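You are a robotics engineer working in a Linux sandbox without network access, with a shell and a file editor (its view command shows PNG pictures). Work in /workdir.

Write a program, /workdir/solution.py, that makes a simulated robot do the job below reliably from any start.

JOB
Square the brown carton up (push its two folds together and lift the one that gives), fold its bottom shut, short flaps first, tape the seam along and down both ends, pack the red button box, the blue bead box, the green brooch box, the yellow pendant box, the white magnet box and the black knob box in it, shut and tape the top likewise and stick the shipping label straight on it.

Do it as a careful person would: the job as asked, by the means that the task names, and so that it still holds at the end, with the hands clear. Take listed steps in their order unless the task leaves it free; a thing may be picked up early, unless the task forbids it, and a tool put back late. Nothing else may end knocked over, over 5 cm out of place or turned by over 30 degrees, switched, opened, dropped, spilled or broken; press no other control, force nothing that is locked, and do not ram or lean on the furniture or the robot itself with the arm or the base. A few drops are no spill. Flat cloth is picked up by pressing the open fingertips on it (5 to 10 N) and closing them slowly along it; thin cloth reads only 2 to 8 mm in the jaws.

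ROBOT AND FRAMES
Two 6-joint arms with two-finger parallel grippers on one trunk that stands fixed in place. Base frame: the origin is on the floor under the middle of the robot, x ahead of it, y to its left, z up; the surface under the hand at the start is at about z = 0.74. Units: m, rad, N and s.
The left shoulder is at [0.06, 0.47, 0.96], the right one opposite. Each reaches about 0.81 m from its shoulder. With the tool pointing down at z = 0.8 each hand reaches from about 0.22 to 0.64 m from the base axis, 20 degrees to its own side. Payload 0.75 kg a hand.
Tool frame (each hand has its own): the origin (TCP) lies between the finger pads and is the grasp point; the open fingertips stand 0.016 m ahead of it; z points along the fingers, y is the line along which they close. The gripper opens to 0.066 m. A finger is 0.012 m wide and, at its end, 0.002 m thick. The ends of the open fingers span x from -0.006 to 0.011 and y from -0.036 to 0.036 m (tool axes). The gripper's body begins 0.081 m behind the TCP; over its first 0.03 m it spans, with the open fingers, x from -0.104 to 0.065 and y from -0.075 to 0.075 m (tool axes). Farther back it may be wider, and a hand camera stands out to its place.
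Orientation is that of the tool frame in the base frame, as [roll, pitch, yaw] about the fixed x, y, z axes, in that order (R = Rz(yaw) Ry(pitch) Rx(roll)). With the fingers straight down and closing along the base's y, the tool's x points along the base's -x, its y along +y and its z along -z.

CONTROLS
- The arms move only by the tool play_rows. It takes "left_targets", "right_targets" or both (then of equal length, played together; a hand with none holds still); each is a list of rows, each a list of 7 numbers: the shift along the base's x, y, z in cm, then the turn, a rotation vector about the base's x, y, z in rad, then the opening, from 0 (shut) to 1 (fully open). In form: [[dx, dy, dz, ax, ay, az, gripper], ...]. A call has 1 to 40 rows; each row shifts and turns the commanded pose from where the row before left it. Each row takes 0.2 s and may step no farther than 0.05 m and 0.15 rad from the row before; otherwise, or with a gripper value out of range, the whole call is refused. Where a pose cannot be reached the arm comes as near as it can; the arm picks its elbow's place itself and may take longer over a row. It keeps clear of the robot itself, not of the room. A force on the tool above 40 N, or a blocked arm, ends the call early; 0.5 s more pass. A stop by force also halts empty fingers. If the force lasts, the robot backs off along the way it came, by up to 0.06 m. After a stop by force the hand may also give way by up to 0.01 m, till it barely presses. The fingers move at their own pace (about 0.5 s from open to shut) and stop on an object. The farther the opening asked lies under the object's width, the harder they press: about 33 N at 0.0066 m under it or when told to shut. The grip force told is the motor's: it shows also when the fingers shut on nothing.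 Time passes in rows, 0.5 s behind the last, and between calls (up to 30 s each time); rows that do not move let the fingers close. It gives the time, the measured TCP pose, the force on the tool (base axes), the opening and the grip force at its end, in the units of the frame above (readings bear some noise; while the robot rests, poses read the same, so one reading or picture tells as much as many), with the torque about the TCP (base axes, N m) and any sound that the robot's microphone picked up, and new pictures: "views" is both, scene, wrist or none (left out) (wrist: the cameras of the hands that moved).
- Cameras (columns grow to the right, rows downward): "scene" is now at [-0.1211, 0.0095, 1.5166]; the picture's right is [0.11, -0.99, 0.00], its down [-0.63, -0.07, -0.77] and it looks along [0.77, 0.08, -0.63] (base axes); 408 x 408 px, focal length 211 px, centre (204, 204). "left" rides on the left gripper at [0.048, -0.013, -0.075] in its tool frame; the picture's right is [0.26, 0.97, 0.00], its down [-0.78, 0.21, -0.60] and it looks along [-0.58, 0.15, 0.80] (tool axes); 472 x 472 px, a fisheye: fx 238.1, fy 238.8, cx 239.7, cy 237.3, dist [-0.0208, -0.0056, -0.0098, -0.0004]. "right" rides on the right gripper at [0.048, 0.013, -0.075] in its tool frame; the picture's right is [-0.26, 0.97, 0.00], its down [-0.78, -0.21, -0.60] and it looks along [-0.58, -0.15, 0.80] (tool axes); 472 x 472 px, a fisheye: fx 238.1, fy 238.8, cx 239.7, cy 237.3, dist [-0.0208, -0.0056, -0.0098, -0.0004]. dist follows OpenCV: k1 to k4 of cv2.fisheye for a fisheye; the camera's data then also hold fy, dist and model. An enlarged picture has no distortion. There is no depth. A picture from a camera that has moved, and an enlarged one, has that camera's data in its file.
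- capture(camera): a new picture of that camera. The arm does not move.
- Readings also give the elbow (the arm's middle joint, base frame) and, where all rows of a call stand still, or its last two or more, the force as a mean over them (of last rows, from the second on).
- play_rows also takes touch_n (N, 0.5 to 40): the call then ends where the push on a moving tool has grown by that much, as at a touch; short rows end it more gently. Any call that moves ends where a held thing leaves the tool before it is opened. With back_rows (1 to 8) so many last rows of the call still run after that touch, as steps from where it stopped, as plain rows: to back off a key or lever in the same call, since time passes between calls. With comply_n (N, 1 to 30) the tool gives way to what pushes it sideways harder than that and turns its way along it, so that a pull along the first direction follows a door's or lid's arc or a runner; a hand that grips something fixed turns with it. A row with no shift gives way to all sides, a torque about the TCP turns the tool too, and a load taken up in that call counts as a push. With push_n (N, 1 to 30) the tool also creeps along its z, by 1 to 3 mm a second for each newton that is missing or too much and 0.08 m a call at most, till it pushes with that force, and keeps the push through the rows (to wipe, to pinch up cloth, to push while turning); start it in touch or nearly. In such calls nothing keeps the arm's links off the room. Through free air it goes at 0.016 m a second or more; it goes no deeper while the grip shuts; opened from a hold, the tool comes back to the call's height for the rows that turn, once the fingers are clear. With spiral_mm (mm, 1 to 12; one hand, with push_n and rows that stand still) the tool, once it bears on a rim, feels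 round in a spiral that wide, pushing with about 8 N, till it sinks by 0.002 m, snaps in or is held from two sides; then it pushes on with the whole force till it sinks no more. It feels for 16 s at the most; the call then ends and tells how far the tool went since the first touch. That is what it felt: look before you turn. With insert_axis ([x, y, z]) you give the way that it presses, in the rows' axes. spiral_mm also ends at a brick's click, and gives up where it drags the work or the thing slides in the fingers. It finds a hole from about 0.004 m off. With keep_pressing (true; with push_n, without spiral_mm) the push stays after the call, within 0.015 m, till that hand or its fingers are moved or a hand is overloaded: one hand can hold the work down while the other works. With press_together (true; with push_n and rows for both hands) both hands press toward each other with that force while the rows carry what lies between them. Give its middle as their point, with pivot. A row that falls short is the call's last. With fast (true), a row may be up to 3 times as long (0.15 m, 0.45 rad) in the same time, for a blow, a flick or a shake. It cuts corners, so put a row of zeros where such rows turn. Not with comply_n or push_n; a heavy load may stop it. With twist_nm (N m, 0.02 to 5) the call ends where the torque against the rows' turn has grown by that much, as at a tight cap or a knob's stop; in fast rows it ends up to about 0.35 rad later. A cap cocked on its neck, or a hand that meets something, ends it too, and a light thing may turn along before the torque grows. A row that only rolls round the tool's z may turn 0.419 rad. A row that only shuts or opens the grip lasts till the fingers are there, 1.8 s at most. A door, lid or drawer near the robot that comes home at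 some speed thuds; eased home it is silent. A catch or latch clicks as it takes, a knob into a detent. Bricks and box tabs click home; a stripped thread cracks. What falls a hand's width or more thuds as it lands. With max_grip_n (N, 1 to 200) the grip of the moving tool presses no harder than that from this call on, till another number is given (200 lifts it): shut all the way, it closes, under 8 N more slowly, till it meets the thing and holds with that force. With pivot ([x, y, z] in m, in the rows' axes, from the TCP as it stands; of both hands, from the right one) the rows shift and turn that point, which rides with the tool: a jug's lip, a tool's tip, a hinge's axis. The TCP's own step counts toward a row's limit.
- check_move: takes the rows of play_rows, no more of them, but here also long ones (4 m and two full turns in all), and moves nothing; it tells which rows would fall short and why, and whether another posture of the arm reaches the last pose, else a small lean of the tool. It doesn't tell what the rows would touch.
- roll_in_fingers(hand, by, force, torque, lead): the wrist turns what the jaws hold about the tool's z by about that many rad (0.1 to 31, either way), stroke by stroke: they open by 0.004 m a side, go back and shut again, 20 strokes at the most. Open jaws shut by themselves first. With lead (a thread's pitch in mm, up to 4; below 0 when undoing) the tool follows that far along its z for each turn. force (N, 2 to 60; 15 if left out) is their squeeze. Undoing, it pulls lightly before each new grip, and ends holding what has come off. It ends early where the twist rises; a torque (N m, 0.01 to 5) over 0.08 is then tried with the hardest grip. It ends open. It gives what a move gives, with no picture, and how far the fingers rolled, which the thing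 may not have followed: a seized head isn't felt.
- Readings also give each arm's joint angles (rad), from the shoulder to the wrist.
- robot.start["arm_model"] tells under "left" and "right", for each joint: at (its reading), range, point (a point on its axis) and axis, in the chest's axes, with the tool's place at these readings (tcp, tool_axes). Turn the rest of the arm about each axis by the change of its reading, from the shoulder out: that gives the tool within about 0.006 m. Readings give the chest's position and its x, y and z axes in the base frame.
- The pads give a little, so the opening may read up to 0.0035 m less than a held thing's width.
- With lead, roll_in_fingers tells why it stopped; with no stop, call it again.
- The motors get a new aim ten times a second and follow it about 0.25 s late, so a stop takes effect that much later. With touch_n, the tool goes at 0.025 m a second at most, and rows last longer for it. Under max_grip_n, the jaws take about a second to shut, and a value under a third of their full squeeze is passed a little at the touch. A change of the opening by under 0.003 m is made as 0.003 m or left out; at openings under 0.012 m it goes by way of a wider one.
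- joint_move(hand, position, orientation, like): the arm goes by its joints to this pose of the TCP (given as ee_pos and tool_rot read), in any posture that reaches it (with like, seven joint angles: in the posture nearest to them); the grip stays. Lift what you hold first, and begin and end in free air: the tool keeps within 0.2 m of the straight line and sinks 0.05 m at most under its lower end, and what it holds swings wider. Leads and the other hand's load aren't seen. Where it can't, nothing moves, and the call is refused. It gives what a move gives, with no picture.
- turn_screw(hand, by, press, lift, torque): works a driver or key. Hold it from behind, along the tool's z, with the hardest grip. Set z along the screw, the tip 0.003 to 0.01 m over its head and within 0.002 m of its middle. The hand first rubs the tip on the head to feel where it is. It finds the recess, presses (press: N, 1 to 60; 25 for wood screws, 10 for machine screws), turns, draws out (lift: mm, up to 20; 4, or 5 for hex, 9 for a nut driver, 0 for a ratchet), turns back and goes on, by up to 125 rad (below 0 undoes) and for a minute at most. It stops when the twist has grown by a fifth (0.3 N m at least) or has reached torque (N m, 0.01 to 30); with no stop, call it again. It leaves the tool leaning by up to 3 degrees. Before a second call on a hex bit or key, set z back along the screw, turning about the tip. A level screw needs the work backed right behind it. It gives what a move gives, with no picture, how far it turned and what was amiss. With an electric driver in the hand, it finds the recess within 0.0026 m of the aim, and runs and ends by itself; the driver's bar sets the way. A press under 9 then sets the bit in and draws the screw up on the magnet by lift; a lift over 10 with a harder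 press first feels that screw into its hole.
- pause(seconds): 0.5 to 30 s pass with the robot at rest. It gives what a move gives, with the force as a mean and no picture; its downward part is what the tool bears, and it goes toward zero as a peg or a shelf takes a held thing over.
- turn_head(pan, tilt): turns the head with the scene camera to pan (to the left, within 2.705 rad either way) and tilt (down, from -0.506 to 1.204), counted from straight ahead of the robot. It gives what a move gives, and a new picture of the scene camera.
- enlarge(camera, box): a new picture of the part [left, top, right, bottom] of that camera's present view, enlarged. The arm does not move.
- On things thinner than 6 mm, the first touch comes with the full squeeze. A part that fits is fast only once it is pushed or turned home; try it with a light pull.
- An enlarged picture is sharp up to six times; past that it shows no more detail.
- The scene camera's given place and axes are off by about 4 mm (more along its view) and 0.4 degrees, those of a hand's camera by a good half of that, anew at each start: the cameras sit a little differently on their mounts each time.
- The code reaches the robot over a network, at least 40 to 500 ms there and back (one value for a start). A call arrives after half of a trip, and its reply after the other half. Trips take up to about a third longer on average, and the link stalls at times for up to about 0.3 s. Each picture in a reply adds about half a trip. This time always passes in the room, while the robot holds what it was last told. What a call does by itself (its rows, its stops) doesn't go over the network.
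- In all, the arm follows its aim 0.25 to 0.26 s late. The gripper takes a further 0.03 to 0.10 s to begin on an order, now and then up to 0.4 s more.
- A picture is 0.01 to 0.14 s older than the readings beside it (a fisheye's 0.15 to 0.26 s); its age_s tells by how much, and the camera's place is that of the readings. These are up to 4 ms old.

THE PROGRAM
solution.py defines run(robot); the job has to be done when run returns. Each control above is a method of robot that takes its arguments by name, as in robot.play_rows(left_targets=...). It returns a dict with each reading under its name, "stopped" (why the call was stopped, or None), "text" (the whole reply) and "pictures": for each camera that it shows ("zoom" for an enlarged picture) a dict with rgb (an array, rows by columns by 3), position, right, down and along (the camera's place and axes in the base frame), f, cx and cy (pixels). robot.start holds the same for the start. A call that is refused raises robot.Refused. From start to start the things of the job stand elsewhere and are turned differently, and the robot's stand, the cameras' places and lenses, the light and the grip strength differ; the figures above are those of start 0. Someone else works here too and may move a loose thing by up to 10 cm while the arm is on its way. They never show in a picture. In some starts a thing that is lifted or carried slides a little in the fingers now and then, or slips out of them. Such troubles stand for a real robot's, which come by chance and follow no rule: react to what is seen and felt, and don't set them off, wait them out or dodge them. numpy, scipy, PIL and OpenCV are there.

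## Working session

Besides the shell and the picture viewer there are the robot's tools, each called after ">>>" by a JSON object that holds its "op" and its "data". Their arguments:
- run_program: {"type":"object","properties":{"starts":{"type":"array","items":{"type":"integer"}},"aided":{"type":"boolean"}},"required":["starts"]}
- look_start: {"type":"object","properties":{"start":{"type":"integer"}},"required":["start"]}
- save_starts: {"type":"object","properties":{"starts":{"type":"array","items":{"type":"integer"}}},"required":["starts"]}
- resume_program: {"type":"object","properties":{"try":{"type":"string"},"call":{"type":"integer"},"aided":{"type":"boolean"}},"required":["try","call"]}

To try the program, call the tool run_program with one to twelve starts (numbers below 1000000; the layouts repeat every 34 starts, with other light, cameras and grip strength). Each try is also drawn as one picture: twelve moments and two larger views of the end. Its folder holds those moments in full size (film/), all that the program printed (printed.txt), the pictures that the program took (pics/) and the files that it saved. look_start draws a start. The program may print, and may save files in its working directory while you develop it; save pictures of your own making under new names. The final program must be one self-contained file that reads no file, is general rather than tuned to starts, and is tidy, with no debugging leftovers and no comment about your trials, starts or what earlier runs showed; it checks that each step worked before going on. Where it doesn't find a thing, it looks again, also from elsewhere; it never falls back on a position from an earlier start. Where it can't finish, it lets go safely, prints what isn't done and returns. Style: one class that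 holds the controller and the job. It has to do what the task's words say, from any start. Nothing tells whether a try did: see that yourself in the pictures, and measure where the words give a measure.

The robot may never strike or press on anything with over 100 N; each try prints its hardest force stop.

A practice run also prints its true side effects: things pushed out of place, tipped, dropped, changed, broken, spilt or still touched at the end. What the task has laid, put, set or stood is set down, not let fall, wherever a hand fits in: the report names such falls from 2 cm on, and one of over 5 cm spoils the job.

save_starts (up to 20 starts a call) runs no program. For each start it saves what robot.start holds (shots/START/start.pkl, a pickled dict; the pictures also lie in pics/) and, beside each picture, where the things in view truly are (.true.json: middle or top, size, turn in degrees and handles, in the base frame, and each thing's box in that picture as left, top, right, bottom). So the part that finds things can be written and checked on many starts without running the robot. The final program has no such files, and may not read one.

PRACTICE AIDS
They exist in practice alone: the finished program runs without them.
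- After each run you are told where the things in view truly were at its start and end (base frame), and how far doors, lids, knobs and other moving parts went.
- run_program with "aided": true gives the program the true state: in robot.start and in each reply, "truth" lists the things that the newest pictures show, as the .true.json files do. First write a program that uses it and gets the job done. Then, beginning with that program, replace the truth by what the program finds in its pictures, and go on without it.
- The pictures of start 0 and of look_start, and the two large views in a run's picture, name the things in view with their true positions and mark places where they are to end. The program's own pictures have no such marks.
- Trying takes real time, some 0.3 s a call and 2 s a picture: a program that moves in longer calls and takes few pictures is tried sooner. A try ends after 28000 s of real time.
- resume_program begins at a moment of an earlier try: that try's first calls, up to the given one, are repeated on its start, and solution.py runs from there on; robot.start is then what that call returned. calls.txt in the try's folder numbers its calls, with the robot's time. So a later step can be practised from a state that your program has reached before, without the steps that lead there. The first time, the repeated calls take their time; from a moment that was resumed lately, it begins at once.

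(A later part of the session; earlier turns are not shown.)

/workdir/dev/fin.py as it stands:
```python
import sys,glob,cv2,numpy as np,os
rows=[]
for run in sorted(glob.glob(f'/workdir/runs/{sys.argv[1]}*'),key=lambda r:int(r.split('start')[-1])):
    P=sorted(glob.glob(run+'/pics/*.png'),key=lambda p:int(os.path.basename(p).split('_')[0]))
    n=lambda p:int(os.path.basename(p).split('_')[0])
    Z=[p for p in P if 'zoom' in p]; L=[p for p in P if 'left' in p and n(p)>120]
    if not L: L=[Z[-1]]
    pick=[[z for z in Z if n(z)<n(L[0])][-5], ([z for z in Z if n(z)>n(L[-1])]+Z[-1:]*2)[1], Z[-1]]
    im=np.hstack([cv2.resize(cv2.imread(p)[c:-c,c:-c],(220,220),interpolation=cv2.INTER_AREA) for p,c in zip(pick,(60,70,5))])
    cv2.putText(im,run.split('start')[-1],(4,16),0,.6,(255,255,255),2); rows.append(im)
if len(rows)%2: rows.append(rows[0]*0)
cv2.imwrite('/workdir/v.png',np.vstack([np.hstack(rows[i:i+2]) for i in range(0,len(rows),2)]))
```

>>> {"op": "run_program", "data": {"starts": [32,33,248,249,250,251,252,253,254,255,256,257]}}

```text
start 32: the program ran to its end; ended at 1053 s after 486 calls; force stops 0; side effects: none; picture: runs/110_start32/film.png
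truly, at the start (base frame, m): red button box middle [0.395, 0.447, 0.769], turned -87.0 degrees; brown carton inside top [0.423, 0.15, 0.818], turned -90.0 degrees; blue bead box middle [0.395, 0.353, 0.769], turned -94.0 degrees; green brooch box middle [0.485, 0.447, 0.769], turned -89.0 degrees; yellow pendant box middle [0.485, 0.353, 0.769], turned -87.0 degrees; white magnet box middle [0.575, 0.447, 0.769], turned -94.0 degrees; black knob box middle [0.575, 0.353, 0.769], turned -89.0 degrees; shipping label middle [0.5, -0.357, 0.827], turned -90.0 degrees; brown carton back bottom flap middle [0.379, 0.0, 0.751], turned to 0.0 degrees (shut 90.0, open 0.0); brown carton front bottom flap middle [0.379, 0.15, 0.742], turned to 0.0 degrees (shut 90.0, open 0.0); brown carton left bottom flap middle [0.383, 0.18, 0.748], turned to 0.0 degrees (shut 90.0, open 0.0); brown carton back wall middle [0.466, 0.0, 0.751], turned to 178.0 degrees (shut 90.0, open 0.0); brown carton left wall middle [0.465, 0.18, 0.748], turned to 2.0 degrees (shut 90.0, open 0.0); brown carton back top flap middle [0.552, 0.0, 0.751], turned to 0.0 degrees (shut 90.0, open 0.0); order board middle [0.485, 0.4, 0.746], turned -90.0 degrees; brown carton front top flap middle [0.552, 0.15, 0.742], turned to 0.0 degrees (shut 90.0, open 0.0)
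truly, at the end (base frame, m): brown carton middle [0.466, 0.044, 0.79], turned -39.0 degrees; black knob box middle [0.392, -0.047, 0.76], turned -129.0 degrees; shipping label middle [0.402, -0.035, 0.84], turned -129.0 degrees; brown carton back top flap middle [0.396, -0.048, 0.838], turned to 90.3 degrees (shut 90.0, open 0.0); brown carton right top flap middle [0.472, -0.061, 0.834], turned to 90.0 degrees (shut 90.0, open 0.0); brown carton back wall middle [0.372, -0.077, 0.79], turned to 91.4 degrees (shut 90.0, open 0.0); red tape gun middle [0.507, -0.207, 0.781], turned 0.0 degrees; label feeder middle [0.526, -0.357, 0.789], turned -90.0 degrees; tape board middle [0.505, -0.285, 0.746], turned -90.0 degrees; brown carton right wall middle [0.502, -0.084, 0.79], turned to 88.6 degrees (shut 90.0, open 0.0); order board middle [0.485, 0.4, 0.746], turned -90.0 degrees; brown carton left top flap middle [0.366, 0.027, 0.834], turned to 90.0 degrees (shut 90.0, open 0.0); brown carton front top flap middle [0.442, 0.014, 0.838], turned to 90.2 degrees (shut 90.0, open 0.0); brown carton left wall middle [0.336, 0.051, 0.79], turned to 88.6 degrees (shut 90.0, open 0.0)
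truly, parts that move: brown carton back bottom flap turns from 90 (shut) to 0 (open) degrees: 0 at the start, -1.6 to 90.3 on the way, 90 at the end; brown carton front bottom flap turns from 90 (shut) to 0 (open) degrees: 0 at the start, -0.1 to 90.3 on the way, 90 at the end; brown carton left bottom flap turns from 90 (shut) to 0 (open) degrees: 0 at the start, 0 to 110.2 on the way, 89.7 at the end; brown carton back wall turns from 90 (shut) to 0 (open) degrees: 178 at the start, 45 to 178 on the way, 91.4 at the end; brown carton left wall turns from 90 (shut) to 0 (open) degrees: 2 at the start, 2 to 135 on the way, 88.6 at the end; brown carton back top flap turns from 90 (shut) to 0 (open) degrees: 0 at the start, -70.7 to 90.3 on the way, 90.3 at the end; brown carton front top flap turns from 90 (shut) to 0 (open) degrees: 0 at the start, -73.2 to 90.3 on the way, 90.2 at the end; brown carton left top flap turns from 90 (shut) to 0 (open) degrees: 0 at the start, 0 to 106 on the way, 90 at the end

start 33: the program ran to its end; ended at 1123 s after 494 calls; force stops 1, the hardest at 40 N; side effects: none; picture: runs/110_start33/film.png
truly, at the start (base frame, m): brown carton middle [0.385, 0.084, 0.742], turned -82.0 degrees; red button box middle [0.364, 0.37, 0.769], turned -87.0 degrees; brown carton inside top [0.343, 0.078, 0.818], turned -82.0 degrees; blue bead box middle [0.364, 0.276, 0.769], turned -94.0 degrees; green brooch box middle [0.454, 0.369, 0.769], turned -89.0 degrees; yellow pendant box middle [0.454, 0.275, 0.769], turned -87.0 degrees; white magnet box middle [0.544, 0.368, 0.769], turned -94.0 degrees; black knob box middle [0.544, 0.274, 0.769], turned -89.0 degrees; shipping label middle [0.435, -0.392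, 0.827], turned -88.0 degrees; brown carton back bottom flap middle [0.321, -0.077, 0.751], turned to 0.0 degrees (shut 90.0, open 0.0); brown carton back wall middle [0.406, -0.065, 0.751], turned to 178.0 degrees (shut 90.0, open 0.0); brown carton front bottom flap middle [0.3, 0.071, 0.742], turned to 0.0 degrees (shut 90.0, open 0.0); brown carton left bottom flap middle [0.299, 0.102, 0.748], turned to 0.0 degrees (shut 90.0, open 0.0); brown carton left wall middle [0.381, 0.113, 0.748], turned to 2.0 degrees (shut 90.0, open 0.0); brown carton back top flap middle [0.492, -0.053, 0.751], turned to 0.0 degrees (shut 90.0, open 0.0); brown carton front top flap middle [0.471, 0.096, 0.742], turned to 0.0 degrees (shut 90.0, open 0.0)
truly, at the end (base frame, m): brown carton middle [0.472, 0.039, 0.79], turned -40.0 degrees; black knob box middle [0.397, -0.048, 0.76], turned -129.0 degrees; shipping label middle [0.408, -0.037, 0.84], turned -129.0 degrees; red tape gun middle [0.435, -0.244, 0.781], turned 2.0 degrees; brown carton back top flap middle [0.401, -0.052, 0.838], turned to 90.3 degrees (shut 90.0, open 0.0); brown carton right top flap middle [0.476, -0.066, 0.834], turned to 90.0 degrees (shut 90.0, open 0.0); label feeder middle [0.461, -0.394, 0.789], turned -87.0 degrees; brown carton back wall middle [0.377, -0.081, 0.79], turned to 91.8 degrees (shut 90.0, open 0.0); order board middle [0.454, 0.328, 0.746], turned -92.0 degrees; tape board middle [0.436, -0.324, 0.746], turned -87.0 degrees; brown carton right wall middle [0.506, -0.09, 0.79], turned to 88.2 degrees (shut 90.0, open 0.0); brown carton front top flap middle [0.448, 0.01, 0.838], turned to 90.3 degrees (shut 90.0, open 0.0); brown carton left top flap middle [0.373, 0.024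, 0.834], turned to 90.0 degrees (shut 90.0, open 0.0); brown carton left wall middle [0.343, 0.048, 0.79], turned to 88.2 degrees (shut 90.0, open 0.0)
truly, parts that move: brown carton back bottom flap turns from 90 (shut) to 0 (open) degrees: 0 at the start, -1.6 to 90.3 on the way, 90 at the end; brown carton back wall turns from 90 (shut) to 0 (open) degrees: 178 at the start, 45 to 178 on the way, 91.8 at the end; brown carton front bottom flap turns from 90 (shut) to 0 (open) degrees: 0 at the start, -0.3 to 90.3 on the way, 90 at the end; brown carton left bottom flap turns from 90 (shut) to 0 (open) degrees: 0 at the start, 0 to 106.7 on the way, 89.7 at the end; brown carton left wall turns from 90 (shut) to 0 (open) degrees: 2 at the start, 2 to 135 on the way, 88.2 at the end; brown carton back top flap turns from 90 (shut) to 0 (open) degrees: 0 at the start, -72.6 to 90.3 on the way, 90.3 at the end; brown carton front top flap turns from 90 (shut) to 0 (open) degrees: 0 at the start, -71.8 to 90.3 on the way, 90.3 at the end; brown carton left top flap turns from 90 (shut) to 0 (open) degrees: 0 at the start, -0.3 to 104.2 on the way, 90 at the end

start 248: the program ran to its end; ended at 947 s after 480 calls; force stops 0; side effects: none; picture: runs/110_start248/film.png
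truly, at the start (base frame, m): brown carton middle [0.434, 0.072, 0.742], turned -94.0 degrees; red button box middle [0.337, 0.368, 0.769], turned -85.0 degrees; brown carton inside top [0.392, 0.075, 0.818], turned -94.0 degrees; blue bead box middle [0.34, 0.274, 0.769], turned -92.0 degrees; green brooch box middle [0.427, 0.371, 0.769], turned -87.0 degrees; yellow pendant box middle [0.43, 0.277, 0.769], turned -85.0 degrees; white magnet box middle [0.517, 0.374, 0.769], turned -92.0 degrees; black knob box middle [0.52, 0.28, 0.769], turned -87.0 degrees; shipping label middle [0.449, -0.414, 0.827], turned -88.0 degrees; brown carton back bottom flap middle [0.338, -0.071, 0.751], turned to 0.0 degrees (shut 90.0, open 0.0); brown carton front bottom flap middle [0.348, 0.078, 0.742], turned to 0.0 degrees (shut 90.0, open 0.0); brown carton left bottom flap middle [0.354, 0.108, 0.748], turned to 0.0 degrees (shut 90.0, open 0.0); order board middle [0.429, 0.324, 0.746], turned -88.0 degrees; brown carton back wall middle [0.424, -0.077, 0.751], turned to 178.0 degrees (shut 90.0, open 0.0); brown carton left wall middle [0.436, 0.102, 0.748], turned to 2.0 degrees (shut 90.0, open 0.0); brown carton back top flap middle [0.51, -0.083, 0.751], turned to 0.0 degrees (shut 90.0, open 0.0)
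truly, at the end (base frame, m): brown carton middle [0.47, 0.048, 0.79], turned -40.0 degrees; black knob box middle [0.393, -0.042, 0.76], turned -128.0 degrees; shipping label middle [0.407, -0.033, 0.84], turned -131.0 degrees; red tape gun middle [0.451, -0.268, 0.781], turned 0.0 degrees; brown carton back top flap middle [0.398, -0.042, 0.838], turned to 90.3 degrees (shut 90.0, open 0.0); order board middle [0.429, 0.324, 0.746], turned -88.0 degrees; brown carton right top flap middle [0.474, -0.057, 0.834], turned to 90.0 degrees (shut 90.0, open 0.0); brown carton back wall middle [0.374, -0.071, 0.79], turned to 91.5 degrees (shut 90.0, open 0.0); tape board middle [0.452, -0.342, 0.746], turned -88.0 degrees; label feeder middle [0.475, -0.414, 0.789], turned -88.0 degrees; brown carton right wall middle [0.503, -0.081, 0.79], turned to 88.5 degrees (shut 90.0, open 0.0); brown carton left top flap middle [0.37, 0.033, 0.834], turned to 90.0 degrees (shut 90.0, open 0.0); brown carton front top flap middle [0.445, 0.019, 0.838], turned to 90.2 degrees (shut 90.0, open 0.0); brown carton left wall middle [0.34, 0.057, 0.79], turned to 88.5 degrees (shut 90.0, open 0.0)
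truly, parts that move: brown carton back bottom flap turns from 90 (shut) to 0 (open) degrees: 0 at the start, -1.6 to 90.3 on the way, 90 at the end; brown carton front bottom flap turns from 90 (shut) to 0 (open) degrees: 0 at the start, -0.1 to 90.3 on the way, 90 at the end; brown carton left bottom flap turns from 90 (shut) to 0 (open) degrees: 0 at the start, 0 to 109.4 on the way, 89.7 at the end; brown carton back wall turns from 90 (shut) to 0 (open) degrees: 178 at the start, 45 to 178 on the way, 91.5 at the end; brown carton left wall turns from 90 (shut) to 0 (open) degrees: 2 at the start, 2 to 135 on the way, 88.5 at the end; brown carton back top flap turns from 90 (shut) to 0 (open) degrees: 0 at the start, -73.2 to 90.3 on the way, 90.3 at the end; brown carton left top flap turns from 90 (shut) to 0 (open) degrees: 0 at the start, 0 to 107.1 on the way, 90 at the end; brown carton front top flap turns from 90 (shut) to 0 (open) degrees: 0 at the start, -65.5 to 90.3 on the way, 90.2 at the end

start 249: the program ran to its end; ended at 949 s after 488 calls; force stops 0; side effects: none; picture: runs/110_start249/film.png
truly, at the start (base frame, m): brown carton middle [0.41, 0.029, 0.742], turned -92.0 degrees; red button box middle [0.451, 0.433, 0.769], turned 179.0 degrees; brown carton inside top [0.367, 0.031, 0.818], turned -92.0 degrees; blue bead box middle [0.357, 0.44, 0.769], turned 172.0 degrees; green brooch box middle [0.445, 0.344, 0.769], turned 177.0 degrees; yellow pendant box middle [0.351, 0.35, 0.769], turned 179.0 degrees; white magnet box middle [0.439, 0.254, 0.769], turned 172.0 degrees; black knob box middle [0.345, 0.26, 0.769], turned 177.0 degrees; shipping label middle [0.45, -0.476, 0.827], turned -84.0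 degrees; brown carton left bottom flap middle [0.328, 0.063, 0.748], turned to 0.0 degrees (shut 90.0, open 0.0); brown carton front bottom flap middle [0.323, 0.033, 0.742], turned to 0.0 degrees (shut 90.0, open 0.0); brown carton left wall middle [0.411, 0.06, 0.748], turned to 2.0 degrees (shut 90.0, open 0.0); brown carton back bottom flap middle [0.317, -0.117, 0.751], turned to 0.0 degrees (shut 90.0, open 0.0); brown carton back wall middle [0.403, -0.12, 0.751], turned to 178.0 degrees (shut 90.0, open 0.0); brown carton left top flap middle [0.493, 0.056, 0.748], turned to 0.0 degrees (shut 90.0, open 0.0); brown carton front top flap middle [0.496, 0.026, 0.742], turned to 0.0 degrees (shut 90.0, open 0.0)
truly, at the end (base frame, m): brown carton middle [0.471, 0.048, 0.79], turned -39.0 degrees; black knob box middle [0.4, -0.044, 0.76], turned 141.0 degrees; shipping label middle [0.407, -0.032, 0.84], turned -129.0 degrees; red tape gun middle [0.443, -0.331, 0.781], turned 4.0 degrees; brown carton back top flap middle [0.402, -0.045, 0.838], turned to 90.3 degrees (shut 90.0, open 0.0); order board middle [0.398, 0.347, 0.746], turned 176.0 degrees; brown carton right top flap middle [0.477, -0.057, 0.834], turned to 89.9 degrees (shut 90.0, open 0.0); brown carton back wall middle [0.378, -0.075, 0.79], turned to 91.7 degrees (shut 90.0, open 0.0); brown carton right wall middle [0.508, -0.08, 0.79], turned to 88.3 degrees (shut 90.0, open 0.0); tape board middle [0.447, -0.404, 0.746], turned -84.0 degrees; brown carton left top flap middle [0.371, 0.03, 0.834], turned to 89.9 degrees (shut 90.0, open 0.0); brown carton front top flap middle [0.447, 0.018, 0.838], turned to 90.3 degrees (shut 90.0, open 0.0); brown carton left wall middle [0.341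, 0.053, 0.79], turned to 88.3 degrees (shut 90.0, open 0.0); label feeder middle [0.476, -0.473, 0.789], turned -84.0 degrees; orange t-shirt middle [0.659, 0.521, 0.775], its own corners (two of the hem, then the upper outer ends) [[0.579, 0.526, 0.742], [0.656, 0.545, 0.741], [0.676, 0.421, 0.741], [0.599, 0.593, 0.743]], the middle of its top edge [0.752, 0.469, 0.742], 18% lying open
truly, parts that move: brown carton left bottom flap turns from 90 (shut) to 0 (open) degrees: 0 at the start, 0 to 107.2 on the way, 89.7 at the end; brown carton front bottom flap turns from 90 (shut) to 0 (open) degrees: 0 at the start, -0.2 to 90.3 on the way, 90 at the end; brown carton left wall turns from 90 (shut) to 0 (open) degrees: 2 at the start, 2 to 135 on the way, 88.3 at the end; brown carton back bottom flap turns from 90 (shut) to 0 (open) degrees: 0 at the start, -1.7 to 90.3 on the way, 90 at the end; brown carton back wall turns from 90 (shut) to 0 (open) degrees: 178 at the start, 45 to 178 on the way, 91.7 at the end; brown carton left top flap turns from 90 (shut) to 0 (open) degrees: 0 at the start, 0 to 107.2 on the way, 89.9 at the end; brown carton front top flap turns from 90 (shut) to 0 (open) degrees: 0 at the start, -70.2 to 90.3 on the way, 90.3 at the end; brown carton back top flap turns from 90 (shut) to 0 (open) degrees: 0 at the start, -68.9 to 90.3 on the way, 90.3 at the end

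start 250: the program ran to its end; ended at 952 s after 487 calls; force stops 0; side effects: none; picture: runs/110_start250/film.png
truly, at the start (base frame, m): brown carton middle [0.466, 0.1, 0.742], turned -90.0 degrees; red button box middle [0.466, 0.54, 0.769], turned 180.0 degrees; brown carton inside top [0.423, 0.1, 0.818], turned -90.0 degrees; blue bead box middle [0.373, 0.546, 0.769], turned 172.0 degrees; green brooch box middle [0.461, 0.45, 0.769], turned 178.0 degrees; yellow pendant box middle [0.367, 0.456, 0.769], turned 180.0 degrees; white magnet box middle [0.455, 0.36, 0.769], turned 172.0 degrees; black knob box middle [0.362, 0.366, 0.769], turned 178.0 degrees; shipping label middle [0.5, -0.407, 0.827], turned -90.0 degrees; brown carton front bottom flap middle [0.379, 0.1, 0.742], turned to 0.0 degrees (shut 90.0, open 0.0); brown carton back bottom flap middle [0.379, -0.05, 0.751], turned to 0.0 degrees (shut 90.0, open 0.0); brown carton left bottom flap middle [0.383, 0.13, 0.748], turned to 0.0 degrees (shut 90.0, open 0.0); brown carton back wall middle [0.466, -0.05, 0.751], turned to 178.0 degrees (shut 90.0, open 0.0); brown carton left wall middle [0.465, 0.13, 0.748], turned to 2.0 degrees (shut 90.0, open 0.0); brown carton left top flap middle [0.548, 0.13, 0.748], turned to 0.0 degrees (shut 90.0, open 0.0); brown carton front top flap middle [0.552, 0.1, 0.742], turned to 0.0 degrees (shut 90.0, open 0.0)
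truly, at the end (base frame, m): brown carton middle [0.46, 0.054, 0.79], turned -38.0 degrees; black knob box middle [0.39, -0.04, 0.76], turned 142.0 degrees; shipping label middle [0.398, -0.03, 0.84], turned -129.0 degrees; brown carton back top flap middle [0.392, -0.039, 0.838], turned to 90.3 degrees (shut 90.0, open 0.0); brown carton right top flap middle [0.468, -0.051, 0.834], turned to 90.0 degrees (shut 90.0, open 0.0); red tape gun middle [0.508, -0.262, 0.781], turned 0.0 degrees; brown carton back wall middle [0.368, -0.069, 0.79], turned to 91.3 degrees (shut 90.0, open 0.0); brown carton right wall middle [0.498, -0.074, 0.79], turned to 88.7 degrees (shut 90.0, open 0.0); tape board middle [0.505, -0.335, 0.746], turned -90.0 degrees; order board middle [0.414, 0.453, 0.746], turned 177.0 degrees; brown carton left top flap middle [0.361, 0.035, 0.834], turned to 90.0 degrees (shut 90.0, open 0.0); label feeder middle [0.526, -0.407, 0.789], turned -90.0 degrees; brown carton front top flap middle [0.437, 0.024, 0.838], turned to 90.2 degrees (shut 90.0, open 0.0); brown carton left wall middle [0.33, 0.058, 0.79], turned to 88.7 degrees (shut 90.0, open 0.0)
truly, parts that move: brown carton front bottom flap turns from 90 (shut) to 0 (open) degrees: 0 at the start, -1.5 to 90.3 on the way, 90 at the end; brown carton back bottom flap turns from 90 (shut) to 0 (open) degrees: 0 at the start, -1.7 to 90.3 on the way, 90 at the end; brown carton left bottom flap turns from 90 (shut) to 0 (open) degrees: 0 at the start, 0 to 109.6 on the way, 89.7 at the end; brown carton back wall turns from 90 (shut) to 0 (open) degrees: 178 at the start, 45 to 178 on the way, 91.3 at the end; brown carton left wall turns from 90 (shut) to 0 (open) degrees: 2 at the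 start, 2 to 135 on the way, 88.7 at the end; brown carton left top flap turns from 90 (shut) to 0 (open) degrees: 0 at the start, 0 to 109.2 on the way, 90 at the end; brown carton front top flap turns from 90 (shut) to 0 (open) degrees: 0 at the start, -73.4 to 90.3 on the way, 90.2 at the end; brown carton back top flap turns from 90 (shut) to 0 (open) degrees: 0 at the start, -77.1 to 90.3 on the way, 90.3 at the end

start 251: the program ran to its end; ended at 912 s after 480 calls; force stops 0; side effects: none; picture: runs/110_start251/film.png
truly, at the start (base frame, m): brown carton middle [0.387, 0.061, 0.742], turned -72.0 degrees; red button box middle [0.388, 0.477, 0.769], turned -176.0 degrees; brown carton inside top [0.347, 0.048, 0.818], turned -72.0 degrees; blue bead box middle [0.294, 0.475, 0.769], turned 177.0 degrees; green brooch box middle [0.389, 0.387, 0.769], turned -178.0 degrees; yellow pendant box middle [0.295, 0.385, 0.769], turned -176.0 degrees; white magnet box middle [0.391, 0.297, 0.769], turned 177.0 degrees; black knob box middle [0.297, 0.295, 0.769], turned -178.0 degrees; shipping label middle [0.396, -0.475, 0.827], turned -94.0 degrees; brown carton left bottom flap middle [0.299, 0.065, 0.748], turned to 0.0 degrees (shut 90.0, open 0.0); brown carton front bottom flap middle [0.305, 0.035, 0.742], turned to 0.0 degrees (shut 90.0, open 0.0); brown carton left wall middle [0.378, 0.09, 0.748], turned to 2.0 degrees (shut 90.0, open 0.0); brown carton back bottom flap middle [0.35, -0.108, 0.751], turned to 0.0 degrees (shut 90.0, open 0.0); order board middle [0.342, 0.386, 0.746], turned -179.0 degrees; brown carton left top flap middle [0.457, 0.115, 0.748], turned to 0.0 degrees (shut 90.0, open 0.0); brown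 carton back wall middle [0.432, -0.082, 0.751], turned to 178.0 degrees (shut 90.0, open 0.0)
truly, at the end (base frame, m): brown carton middle [0.471, 0.045, 0.79], turned -39.0 degrees; black knob box middle [0.4, -0.044, 0.76], turned 141.0 degrees; shipping label middle [0.411, -0.034, 0.84], turned -130.0 degrees; red tape gun middle [0.414, -0.331, 0.781], turned -4.0 degrees; brown carton back top flap middle [0.401, -0.047, 0.838], turned to 90.3 degrees (shut 90.0, open 0.0); brown carton right top flap middle [0.476, -0.06, 0.834], turned to 90.0 degrees (shut 90.0, open 0.0); brown carton back wall middle [0.377, -0.077, 0.79], turned to 91.6 degrees (shut 90.0, open 0.0); order board middle [0.342, 0.386, 0.746], turned -179.0 degrees; brown carton right wall middle [0.506, -0.084, 0.79], turned to 88.4 degrees (shut 90.0, open 0.0); tape board middle [0.406, -0.404, 0.746], turned -94.0 degrees; brown carton left top flap middle [0.371, 0.028, 0.834], turned to 90.0 degrees (shut 90.0, open 0.0); label feeder middle [0.422, -0.477, 0.789], turned -94.0 degrees; brown carton front top flap middle [0.447, 0.015, 0.838], turned to 90.2 degrees (shut 90.0, open 0.0); brown carton left wall middle [0.341, 0.052, 0.79], turned to 88.4 degrees (shut 90.0, open 0.0); orange t-shirt middle [0.609, 0.521, 0.775], its own corners (two of the hem, then the upper outer ends) [[0.529, 0.526, 0.742], [0.606, 0.545, 0.741], [0.626, 0.421, 0.741], [0.549, 0.593, 0.743]], the middle of its top edge [0.702, 0.469, 0.742], 18% lying open
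truly, parts that move: brown carton left bottom flap turns from 90 (shut) to 0 (open) degrees: 0 at the start, 0 to 102.8 on the way, 89.7 at the end; brown carton front bottom flap turns from 90 (shut) to 0 (open) degrees: 0 at the start, 0 to 90.3 on the way, 90 at the end; brown carton left wall turns from 90 (shut) to 0 (open) degrees: 2 at the start, 2 to 135 on the way, 88.4 at the end; brown carton back bottom flap turns from 90 (shut) to 0 (open) degrees: 0 at the start, -1.6 to 90.3 on the way, 90 at the end; brown carton left top flap turns from 90 (shut) to 0 (open) degrees: 0 at the start, 0 to 107 on the way, 90 at the end; brown carton back wall turns from 90 (shut) to 0 (open) degrees: 178 at the start, 45 to 178 on the way, 91.6 at the end; brown carton front top flap turns from 90 (shut) to 0 (open) degrees: 0 at the start, -69.8 to 90.3 on the way, 90.2 at the end; brown carton back top flap turns from 90 (shut) to 0 (open) degrees: 0 at the start, -69.8 to 90.3 on the way, 90.3 at the end

start 252: the program ran to its end; ended at 911 s after 468 calls; force stops 0; side effects: none; picture: runs/110_start252/film.png
truly, at the start (base frame, m): brown carton middle [0.464, 0.017, 0.742], turned -90.0 degrees; red button box middle [0.491, 0.257, 0.769], turned 97.0 degrees; brown carton inside top [0.422, 0.017, 0.818], turned -90.0 degrees; blue bead box middle [0.484, 0.351, 0.769], turned 90.0 degrees; green brooch box middle [0.401, 0.251, 0.769], turned 95.0 degrees; yellow pendant box middle [0.395, 0.345, 0.769], turned 97.0 degrees; white magnet box middle [0.311, 0.245, 0.769], turned 90.0 degrees; black knob box middle [0.305, 0.339, 0.769], turned 95.0 degrees; shipping label middle [0.466, -0.467, 0.827], turned -90.0 degrees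; brown carton front bottom flap middle [0.378, 0.017, 0.742], turned to 0.0 degrees (shut 90.0, open 0.0); brown carton left bottom flap middle [0.382, 0.048, 0.748], turned to 0.0 degrees (shut 90.0, open 0.0); brown carton back bottom flap middle [0.377, -0.132, 0.751], turned to 0.0 degrees (shut 90.0, open 0.0); brown carton left wall middle [0.464, 0.047, 0.748], turned to 2.0 degrees (shut 90.0, open 0.0); brown carton back wall middle [0.463, -0.133, 0.751], turned to 178.0 degrees (shut 90.0, open 0.0); order board middle [0.398, 0.298, 0.746], turned 94.0 degrees; brown carton left top flap middle [0.547, 0.047, 0.748], turned to 0.0 degrees (shut 90.0, open 0.0)
truly, at the end (base frame, m): brown carton middle [0.466, 0.043, 0.79], turned -38.0 degrees; black knob box middle [0.395, -0.049, 0.76], turned 52.0 degrees; shipping label middle [0.404, -0.039, 0.84], turned -128.0 degrees; order board middle [0.398, 0.298, 0.746], turned 94.0 degrees; brown carton back top flap middle [0.397, -0.05, 0.838], turned to 90.3 degrees (shut 90.0, open 0.0); red tape gun middle [0.472, -0.321, 0.781], turned 0.0 degrees; brown carton right top flap middle [0.473, -0.062, 0.834], turned to 90.0 degrees (shut 90.0, open 0.0); brown carton back wall middle [0.374, -0.08, 0.79], turned to 91.6 degrees (shut 90.0, open 0.0); brown carton right wall middle [0.504, -0.085, 0.79], turned to 88.4 degrees (shut 90.0, open 0.0); brown carton left top flap middle [0.367, 0.025, 0.834], turned to 90.0 degrees (shut 90.0, open 0.0); tape board middle [0.471, -0.395, 0.746], turned -90.0 degrees; brown carton front top flap middle [0.442, 0.013, 0.838], turned to 90.2 degrees (shut 90.0, open 0.0); brown carton left wall middle [0.336, 0.048, 0.79], turned to 88.4 degrees (shut 90.0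, open 0.0); label feeder middle [0.492, -0.468, 0.789], turned -90.0 degrees; orange t-shirt middle [0.659, 0.521, 0.775], its own corners (two of the hem, then the upper outer ends) [[0.579, 0.526, 0.742], [0.656, 0.545, 0.741], [0.676, 0.421, 0.741], [0.599, 0.593, 0.743]], the middle of its top edge [0.752, 0.469, 0.742], 18% lying open
truly, parts that move: brown carton front bottom flap turns from 90 (shut) to 0 (open) degrees: 0 at the start, -0.6 to 90.3 on the way, 90 at the end; brown carton left bottom flap turns from 90 (shut) to 0 (open) degrees: 0 at the start, 0 to 108.8 on the way, 89.7 at the end; brown carton back bottom flap turns from 90 (shut) to 0 (open) degrees: 0 at the start, -1.7 to 90.3 on the way, 90 at the end; brown carton left wall turns from 90 (shut) to 0 (open) degrees: 2 at the start, 2 to 135 on the way, 88.4 at the end; brown carton back wall turns from 90 (shut) to 0 (open) degrees: 178 at the start, 45 to 178 on the way, 91.6 at the end; brown carton left top flap turns from 90 (shut) to 0 (open) degrees: 0 at the start, 0 to 108.6 on the way, 90 at the end; brown carton back top flap turns from 90 (shut) to 0 (open) degrees: 0 at the start, -70.2 to 90.3 on the way, 90.3 at the end; brown carton front top flap turns from 90 (shut) to 0 (open) degrees: 0 at the start, -67.2 to 90.3 on the way, 90.2 at the end

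start 253: the program ran to its end; ended at 1057 s after 478 calls; force stops 0; side effects: none; picture: runs/110_start253/film.png
truly, at the start (base frame, m): red button box middle [0.373, 0.4, 0.769], turned 2.0 degrees; brown carton inside top [0.379, 0.206, 0.818], turned -104.0 degrees; blue bead box middle [0.467, 0.4, 0.769], turned -5.0 degrees; green brooch box middle [0.373, 0.49, 0.769], turned 0.0 degrees; yellow pendant box middle [0.467, 0.49, 0.769], turned 2.0 degrees; white magnet box middle [0.374, 0.58, 0.769], turned -5.0 degrees; black knob box middle [0.468, 0.58, 0.769], turned 0.0 degrees; shipping label middle [0.479, -0.375, 0.827], turned -88.0 degrees; brown carton back wall middle [0.383, 0.05, 0.751], turned to 178.0 degrees (shut 90.0, open 0.0); brown carton back bottom flap middle [0.299, 0.071, 0.751], turned to 0.0 degrees (shut 90.0, open 0.0); brown carton back top flap middle [0.467, 0.029, 0.751], turned to 0.0 degrees (shut 90.0, open 0.0); order board middle [0.42, 0.49, 0.746], turned -1.0 degrees; brown carton front bottom flap middle [0.336, 0.217, 0.742], turned to 0.0 degrees (shut 90.0, open 0.0); brown carton left wall middle [0.428, 0.224, 0.748], turned to 2.0 degrees (shut 90.0, open 0.0); brown carton left bottom flap middle [0.348, 0.245, 0.748], turned to 0.0 degrees (shut 90.0, open 0.0); brown carton front top flap middle [0.504, 0.174, 0.742], turned to 0.0 degrees (shut 90.0, open 0.0)
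truly, at the end (base frame, m): brown carton middle [0.453, 0.054, 0.79], turned -38.0 degrees; black knob box middle [0.379, -0.041, 0.76], turned -38.0 degrees; shipping label middle [0.391, -0.023, 0.84], turned -127.0 degrees; red tape gun middle [0.479, -0.228, 0.781], turned 2.0 degrees; brown carton back top flap middle [0.385, -0.04, 0.838], turned to 90.3 degrees (shut 90.0, open 0.0); brown carton right top flap middle [0.461, -0.051, 0.834], turned to 90.0 degrees (shut 90.0, open 0.0); brown carton back wall middle [0.362, -0.07, 0.79], turned to 91.6 degrees (shut 90.0, open 0.0); label feeder middle [0.505, -0.375, 0.789], turned -88.0 degrees; tape board middle [0.482, -0.303, 0.746], turned -88.0 degrees; brown carton right wall middle [0.492, -0.074, 0.79], turned to 88.4 degrees (shut 90.0, open 0.0); brown carton left top flap middle [0.353, 0.034, 0.834], turned to 90.0 degrees (shut 90.0, open 0.0); brown carton front top flap middle [0.429, 0.023, 0.838], turned to 90.2 degrees (shut 90.0, open 0.0); brown carton left wall middle [0.323, 0.057, 0.79], turned to 88.4 degrees (shut 90.0, open 0.0); order board middle [0.421, 0.49, 0.746], turned 0.0 degrees; carton leaflet middle [0.693, 0.17, 0.873], turned -100.0 degrees
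truly, parts that move: brown carton back wall turns from 90 (shut) to 0 (open) degrees: 178 at the start, 45 to 178 on the way, 91.6 at the end; brown carton back bottom flap turns from 90 (shut) to 0 (open) degrees: 0 at the start, -1.6 to 90.3 on the way, 90 at the end; brown carton back top flap turns from 90 (shut) to 0 (open) degrees: 0 at the start, -68.1 to 90.3 on the way, 90.3 at the end; brown carton front bottom flap turns from 90 (shut) to 0 (open) degrees: 0 at the start, -0.9 to 90.3 on the way, 90 at the end; brown carton left wall turns from 90 (shut) to 0 (open) degrees: 2 at the start, 2 to 135 on the way, 88.4 at the end; brown carton left bottom flap turns from 90 (shut) to 0 (open) degrees: 0 at the start, 0 to 107.6 on the way, 89.7 at the end; brown carton front top flap turns from 90 (shut) to 0 (open) degrees: 0 at the start, -68.3 to 90.3 on the way, 90.2 at the end; brown carton left top flap turns from 90 (shut) to 0 (open) degrees: 0 at the start, 0 to 109.7 on the way, 90 at the end

start 254: the program ran to its end; ended at 1061 s after 515 calls; force stops 0; side effects: none; picture: runs/110_start254/film.png
truly, at the start (base frame, m): brown carton middle [0.428, 0.102, 0.742], turned -81.0 degrees; red button box middle [0.384, 0.389, 0.769], turned -85.0 degrees; brown carton inside top [0.386, 0.096, 0.818], turned -81.0 degrees; blue bead box middle [0.387, 0.295, 0.769], turned -92.0 degrees; green brooch box middle [0.474, 0.392, 0.769], turned -87.0 degrees; yellow pendant box middle [0.477, 0.298, 0.769], turned -85.0 degrees; white magnet box middle [0.564, 0.396, 0.769], turned -92.0 degrees; black knob box middle [0.567, 0.302, 0.769], turned -87.0 degrees; shipping label middle [0.477, -0.406, 0.827], turned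 -88.0 degrees; brown carton front bottom flap middle [0.342, 0.089, 0.742], turned to 0.0 degrees (shut 90.0, open 0.0); brown carton left bottom flap middle [0.341, 0.119, 0.748], turned to 0.0 degrees (shut 90.0, open 0.0); brown carton back bottom flap middle [0.366, -0.059, 0.751], turned to 0.0 degrees (shut 90.0, open 0.0); brown carton left wall middle [0.423, 0.132, 0.748], turned to 2.0 degrees (shut 90.0, open 0.0); brown carton back wall middle [0.451, -0.046, 0.751], turned to 178.0 degrees (shut 90.0, open 0.0); order board middle [0.475, 0.345, 0.746], turned -88.0 degrees; brown carton left top flap middle [0.504, 0.145, 0.748], turned to 0.0 degrees (shut 90.0, open 0.0)
truly, at the end (base frame, m): brown carton middle [0.46, 0.047, 0.79], turned -38.0 degrees; black knob box middle [0.389, -0.046, 0.76], turned -129.0 degrees; shipping label middle [0.397, -0.035, 0.84], turned -128.0 degrees; red tape gun middle [0.479, -0.261, 0.781], turned 1.0 degrees; brown carton back top flap middle [0.391, -0.045, 0.838], turned to 90.3 degrees (shut 90.0, open 0.0); brown carton right top flap middle [0.467, -0.057, 0.834], turned to 90.0 degrees (shut 90.0, open 0.0); brown carton back wall middle [0.367, -0.075, 0.79], turned to 91.3 degrees (shut 90.0, open 0.0); order board middle [0.475, 0.345, 0.746], turned -88.0 degrees; tape board middle [0.48, -0.334, 0.746], turned -88.0 degrees; label feeder middle [0.503, -0.405, 0.789], turned -88.0 degrees; brown carton right wall middle [0.497, -0.08, 0.79], turned to 88.7 degrees (shut 90.0, open 0.0); brown carton left top flap middle [0.36, 0.03, 0.834], turned to 90.0 degrees (shut 90.0, open 0.0); brown carton front top flap middle [0.436, 0.018, 0.838], turned to 90.3 degrees (shut 90.0, open 0.0); brown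 carton left wall middle [0.33, 0.053, 0.79], turned to 88.7 degrees (shut 90.0, open 0.0)
truly, parts that move: brown carton front bottom flap turns from 90 (shut) to 0 (open) degrees: 0 at the start, -8.8 to 90.3 on the way, 90 at the end; brown carton left bottom flap turns from 90 (shut) to 0 (open) degrees: 0 at the start, 0 to 106.9 on the way, 89.7 at the end; brown carton back bottom flap turns from 90 (shut) to 0 (open) degrees: 0 at the start, -3.2 to 90.3 on the way, 90 at the end; brown carton left wall turns from 90 (shut) to 0 (open) degrees: 2 at the start, 2 to 135 on the way, 88.7 at the end; brown carton back wall turns from 90 (shut) to 0 (open) degrees: 178 at the start, 45 to 178 on the way, 91.3 at the end; brown carton left top flap turns from 90 (shut) to 0 (open) degrees: 0 at the start, 0 to 106.3 on the way, 90 at the end; brown carton front top flap turns from 90 (shut) to 0 (open) degrees: 0 at the start, -71.8 to 90.3 on the way, 90.3 at the end; brown carton back top flap turns from 90 (shut) to 0 (open) degrees: 0 at the start, -71.6 to 90.3 on the way, 90.3 at the end

start 255: the program ran to its end; ended at 982 s after 465 calls; force stops 0; side effects: none; picture: runs/110_start255/film.png
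truly, at the start (base frame, m): brown carton middle [0.385, 0.132, 0.742], turned -87.0 degrees; red button box middle [0.359, 0.423, 0.769], turned -87.0 degrees; brown carton inside top [0.343, 0.13, 0.818], turned -87.0 degrees; blue bead box middle [0.359, 0.329, 0.769], turned -94.0 degrees; green brooch box middle [0.449, 0.423, 0.769], turned -89.0 degrees; yellow pendant box middle [0.449, 0.329, 0.769], turned -87.0 degrees; white magnet box middle [0.539, 0.423, 0.769], turned -94.0 degrees; black knob box middle [0.539, 0.329, 0.769], turned -89.0 degrees; shipping label middle [0.427, -0.361, 0.827], turned -91.0 degrees; brown carton back wall middle [0.392, -0.018, 0.751], turned to 178.0 degrees (shut 90.0, open 0.0); brown carton back bottom flap middle [0.305, -0.022, 0.751], turned to 0.0 degrees (shut 90.0, open 0.0); brown carton back top flap middle [0.478, -0.014, 0.751], turned to 0.0 degrees (shut 90.0, open 0.0); brown carton front bottom flap middle [0.299, 0.128, 0.742], turned to 0.0 degrees (shut 90.0, open 0.0); brown carton left bottom flap middle [0.301, 0.158, 0.748], turned to 0.0 degrees (shut 90.0, open 0.0); brown carton left wall middle [0.383, 0.162, 0.748], turned to 2.0 degrees (shut 90.0, open 0.0); brown carton front top flap middle [0.471, 0.136, 0.742], turned to 0.0 degrees (shut 90.0, open 0.0)
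truly, at the end (base frame, m): brown carton middle [0.471, 0.039, 0.79], turned -39.0 degrees; black knob box middle [0.397, -0.052, 0.76], turned -129.0 degrees; shipping label middle [0.406, -0.042, 0.84], turned -129.0 degrees; red tape gun middle [0.434, -0.219, 0.781], turned -2.0 degrees; label feeder middle [0.453, -0.362, 0.789], turned -91.0 degrees; brown carton back top flap middle [0.401, -0.053, 0.838], turned to 90.3 degrees (shut 90.0, open 0.0); brown carton right top flap middle [0.476, -0.066, 0.834], turned to 90.0 degrees (shut 90.0, open 0.0); tape board middle [0.433, -0.29, 0.746], turned -91.0 degrees; brown carton back wall middle [0.377, -0.082, 0.79], turned to 91.7 degrees (shut 90.0, open 0.0); order board middle [0.449, 0.376, 0.746], turned -90.0 degrees; brown carton right wall middle [0.506, -0.089, 0.79], turned to 88.3 degrees (shut 90.0, open 0.0); brown carton left top flap middle [0.371, 0.023, 0.834], turned to 90.0 degrees (shut 90.0, open 0.0); brown carton front top flap middle [0.446, 0.01, 0.838], turned to 90.3 degrees (shut 90.0, open 0.0); brown carton left wall middle [0.341, 0.046, 0.79], turned to 88.3 degrees (shut 90.0, open 0.0)
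truly, parts that move: brown carton back wall turns from 90 (shut) to 0 (open) degrees: 178 at the start, 45 to 178 on the way, 91.7 at the end; brown carton back bottom flap turns from 90 (shut) to 0 (open) degrees: 0 at the start, -1.6 to 90.3 on the way, 90 at the end; brown carton back top flap turns from 90 (shut) to 0 (open) degrees: 0 at the start, -73.4 to 90.3 on the way, 90.3 at the end; brown carton front bottom flap turns from 90 (shut) to 0 (open) degrees: 0 at the start, -1.5 to 90.3 on the way, 90 at the end; brown carton left bottom flap turns from 90 (shut) to 0 (open) degrees: 0 at the start, 0 to 112 on the way, 89.7 at the end; brown carton left wall turns from 90 (shut) to 0 (open) degrees: 2 at the start, 2 to 135 on the way, 88.3 at the end; brown carton front top flap turns from 90 (shut) to 0 (open) degrees: 0 at the start, -70 to 90.3 on the way, 90.3 at the end; brown carton left top flap turns from 90 (shut) to 0 (open) degrees: 0 at the start, 0 to 109.1 on the way, 90 at the end

start 256: the program ran to its end; ended at 1797 s after 773 calls; force stops 0; side effects: none; picture: runs/110_start256/film.png
truly, at the start (base frame, m): brown carton middle [0.39, -0.022, 0.742], turned -69.0 degrees; red button box middle [0.359, 0.305, 0.769], turned -88.0 degrees; brown carton inside top [0.351, -0.037, 0.818], turned -69.0 degrees; blue bead box middle [0.357, 0.211, 0.769], turned -95.0 degrees; green brooch box middle [0.449, 0.304, 0.769], turned -90.0 degrees; yellow pendant box middle [0.447, 0.21, 0.769], turned -88.0 degrees; white magnet box middle [0.538, 0.302, 0.769], turned -95.0 degrees; black knob box middle [0.537, 0.208, 0.769], turned -90.0 degrees; shipping label middle [0.449, -0.525, 0.827], turned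 -85.0 degrees; brown carton left bottom flap middle [0.302, -0.023, 0.748], turned to 0.0 degrees (shut 90.0, open 0.0); brown carton front bottom flap middle [0.31, -0.053, 0.742], turned to 0.0 degrees (shut 90.0, open 0.0); brown carton left wall middle [0.38, 0.006, 0.748], turned to 2.0 degrees (shut 90.0, open 0.0); brown carton back bottom flap middle [0.363, -0.193, 0.751], turned to 0.0 degrees (shut 90.0, open 0.0); brown carton back wall middle [0.443, -0.162, 0.751], turned to 178.0 degrees (shut 90.0, open 0.0); brown carton left top flap middle [0.457, 0.035, 0.748], turned to 0.0 degrees (shut 90.0, open 0.0); brown carton front top flap middle [0.471, 0.008, 0.742], turned to 0.0 degrees (shut 90.0, open 0.0)
truly, at the end (base frame, m): brown carton middle [0.472, 0.049, 0.79], turned -39.0 degrees; black knob box middle [0.398, -0.041, 0.76], turned -128.0 degrees; shipping label middle [0.407, -0.031, 0.84], turned -130.0 degrees; brown carton back top flap middle [0.402, -0.043, 0.838], turned to 90.2 degrees (shut 90.0, open 0.0); order board middle [0.448, 0.257, 0.746], turned -91.0 degrees; red tape gun middle [0.444, -0.383, 0.781], turned -3.0 degrees; brown carton right top flap middle [0.478, -0.056, 0.834], turned to 89.9 degrees (shut 90.0, open 0.0); brown carton back wall middle [0.378, -0.072, 0.79], turned to 91.6 degrees (shut 90.0, open 0.0); brown carton right wall middle [0.508, -0.079, 0.79], turned to 88.4 degrees (shut 90.0, open 0.0); brown carton left top flap middle [0.372, 0.033, 0.834], turned to 89.9 degrees (shut 90.0, open 0.0); brown carton left wall middle [0.342, 0.056, 0.79], turned to 88.4 degrees (shut 90.0, open 0.0); brown carton front top flap middle [0.448, 0.02, 0.838], turned to 90.2 degrees (shut 90.0,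 open 0.0); tape board middle [0.447, -0.453, 0.746], turned -85.0 degrees; label feeder middle [0.476, -0.531, 0.789], turned -89.0 degrees; orange t-shirt middle [0.659, 0.471, 0.775], its own corners (two of the hem, then the upper outer ends) [[0.579, 0.476, 0.742], [0.656, 0.495, 0.741], [0.676, 0.371, 0.741], [0.599, 0.543, 0.743]], the middle of its top edge [0.752, 0.419, 0.742], 18% lying open; carton leaflet middle [0.732, -0.046, 0.873], turned -88.0 degrees
truly, parts that move: brown carton left bottom flap turns from 90 (shut) to 0 (open) degrees: 0 at the start, 0 to 106.5 on the way, 89.7 at the end; brown carton front bottom flap turns from 90 (shut) to 0 (open) degrees: 0 at the start, -1.4 to 90.3 on the way, 90 at the end; brown carton left wall turns from 90 (shut) to 0 (open) degrees: 2 at the start, 2 to 135 on the way, 88.4 at the end; brown carton back bottom flap turns from 90 (shut) to 0 (open) degrees: 0 at the start, -1.6 to 90.3 on the way, 90 at the end; brown carton back wall turns from 90 (shut) to 0 (open) degrees: 178 at the start, 45 to 178 on the way, 91.6 at the end; brown carton left top flap turns from 90 (shut) to 0 (open) degrees: 0 at the start, 0 to 107.8 on the way, 89.9 at the end; brown carton front top flap turns from 90 (shut) to 0 (open) degrees: 0 at the start, -68.1 to 90.3 on the way, 90.2 at the end; brown carton back top flap turns from 90 (shut) to 0 (open) degrees: 0 at the start, -73.1 to 90.3 on the way, 90.2 at the end

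start 257: the program ran to its end; ended at 1031 s after 538 calls; force stops 0; side effects: none; picture: runs/110_start257/film.png
truly, at the start (base frame, m): brown carton middle [0.439, 0.149, 0.742], turned -77.0 degrees; red button box middle [0.351, 0.43, 0.769], turned -81.0 degrees; brown carton inside top [0.398, 0.14, 0.818], turned -77.0 degrees; blue bead box middle [0.361, 0.337, 0.769], turned -88.0 degrees; green brooch box middle [0.44, 0.441, 0.769], turned -83.0 degrees; yellow pendant box middle [0.451, 0.347, 0.769], turned -81.0 degrees; white magnet box middle [0.53, 0.451, 0.769], turned -88.0 degrees; black knob box middle [0.54, 0.357, 0.769], turned -83.0 degrees; shipping label middle [0.428, -0.343, 0.827], turned -91.0 degrees; brown carton back bottom flap middle [0.388, -0.016, 0.751], turned to 0.0 degrees (shut 90.0, open 0.0); brown carton front bottom flap middle [0.355, 0.13, 0.742], turned to 0.0 degrees (shut 90.0, open 0.0); order board middle [0.446, 0.394, 0.746], turned -84.0 degrees; brown carton left bottom flap middle [0.352, 0.16, 0.748], turned to 0.0 degrees (shut 90.0, open 0.0); brown carton back wall middle [0.472, 0.003, 0.751], turned to 178.0 degrees (shut 90.0, open 0.0); brown carton left wall middle [0.432, 0.179, 0.748], turned to 2.0 degrees (shut 90.0, open 0.0); red tape gun middle [0.435, -0.195, 0.781], turned -1.0 degrees
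truly, at the end (base frame, m): brown carton middle [0.462, 0.06, 0.79], turned -39.0 degrees; black knob box middle [0.39, -0.03, 0.76], turned -128.0 degrees; shipping label middle [0.4, -0.02, 0.84], turned -128.0 degrees; label feeder middle [0.454, -0.343, 0.789], turned -91.0 degrees; red tape gun middle [0.437, -0.194, 0.781], turned -1.0 degrees; tape board middle [0.434, -0.271, 0.746], turned -91.0 degrees; brown carton back top flap middle [0.393, -0.033, 0.838], turned to 90.3 degrees (shut 90.0, open 0.0); brown carton right top flap middle [0.469, -0.045, 0.834], turned to 90.0 degrees (shut 90.0, open 0.0); brown carton back wall middle [0.369, -0.063, 0.79], turned to 91.6 degrees (shut 90.0, open 0.0); order board middle [0.447, 0.399, 0.746], turned -85.0 degrees; brown carton left top flap middle [0.363, 0.042, 0.834], turned to 90.0 degrees (shut 90.0, open 0.0); brown carton right wall middle [0.499, -0.068, 0.79], turned to 88.4 degrees (shut 90.0, open 0.0); brown carton front top flap middle [0.438, 0.03, 0.838], turned to 90.2 degrees (shut 90.0, open 0.0); brown carton left wall middle [0.332, 0.065, 0.79], turned to 88.4 degrees (shut 90.0, open 0.0)
truly, parts that move: brown carton back bottom flap turns from 90 (shut) to 0 (open) degrees: 0 at the start, -1.6 to 90.3 on the way, 90 at the end; brown carton front bottom flap turns from 90 (shut) to 0 (open) degrees: 0 at the start, -0.6 to 90.3 on the way, 90 at the end; brown carton left bottom flap turns from 90 (shut) to 0 (open) degrees: 0 at the start, 0 to 113 on the way, 89.7 at the end; brown carton back wall turns from 90 (shut) to 0 (open) degrees: 178 at the start, 45 to 178 on the way, 91.6 at the end; brown carton left wall turns from 90 (shut) to 0 (open) degrees: 2 at the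 start, 2 to 135 on the way, 88.4 at the end; brown carton left top flap turns from 90 (shut) to 0 (open) degrees: 0 at the start, -0.2 to 112.2 on the way, 90 at the end; brown carton front top flap turns from 90 (shut) to 0 (open) degrees: 0 at the start, -76.1 to 90.3 on the way, 90.2 at the end; brown carton right bottom flap turns from 90 (shut) to 0 (open) degrees: -0 at the start, -0.1 to 99.7 on the way, 89.7 at the end
```

```bash
cd /workdir && python3 dev/fin.py 110 && wc -c runs/110_*/printed.txt
```

```text
0 runs/110_start248/printed.txt
0 runs/110_start249/printed.txt
0 runs/110_start250/printed.txt
0 runs/110_start251/printed.txt
0 runs/110_start252/printed.txt
0 runs/110_start253/printed.txt
0 runs/110_start254/printed.txt
0 runs/110_start255/printed.txt
0 runs/110_start256/printed.txt
0 runs/110_start257/printed.txt
0 runs/110_start32/printed.txt
0 runs/110_start33/printed.txt
0 total
```

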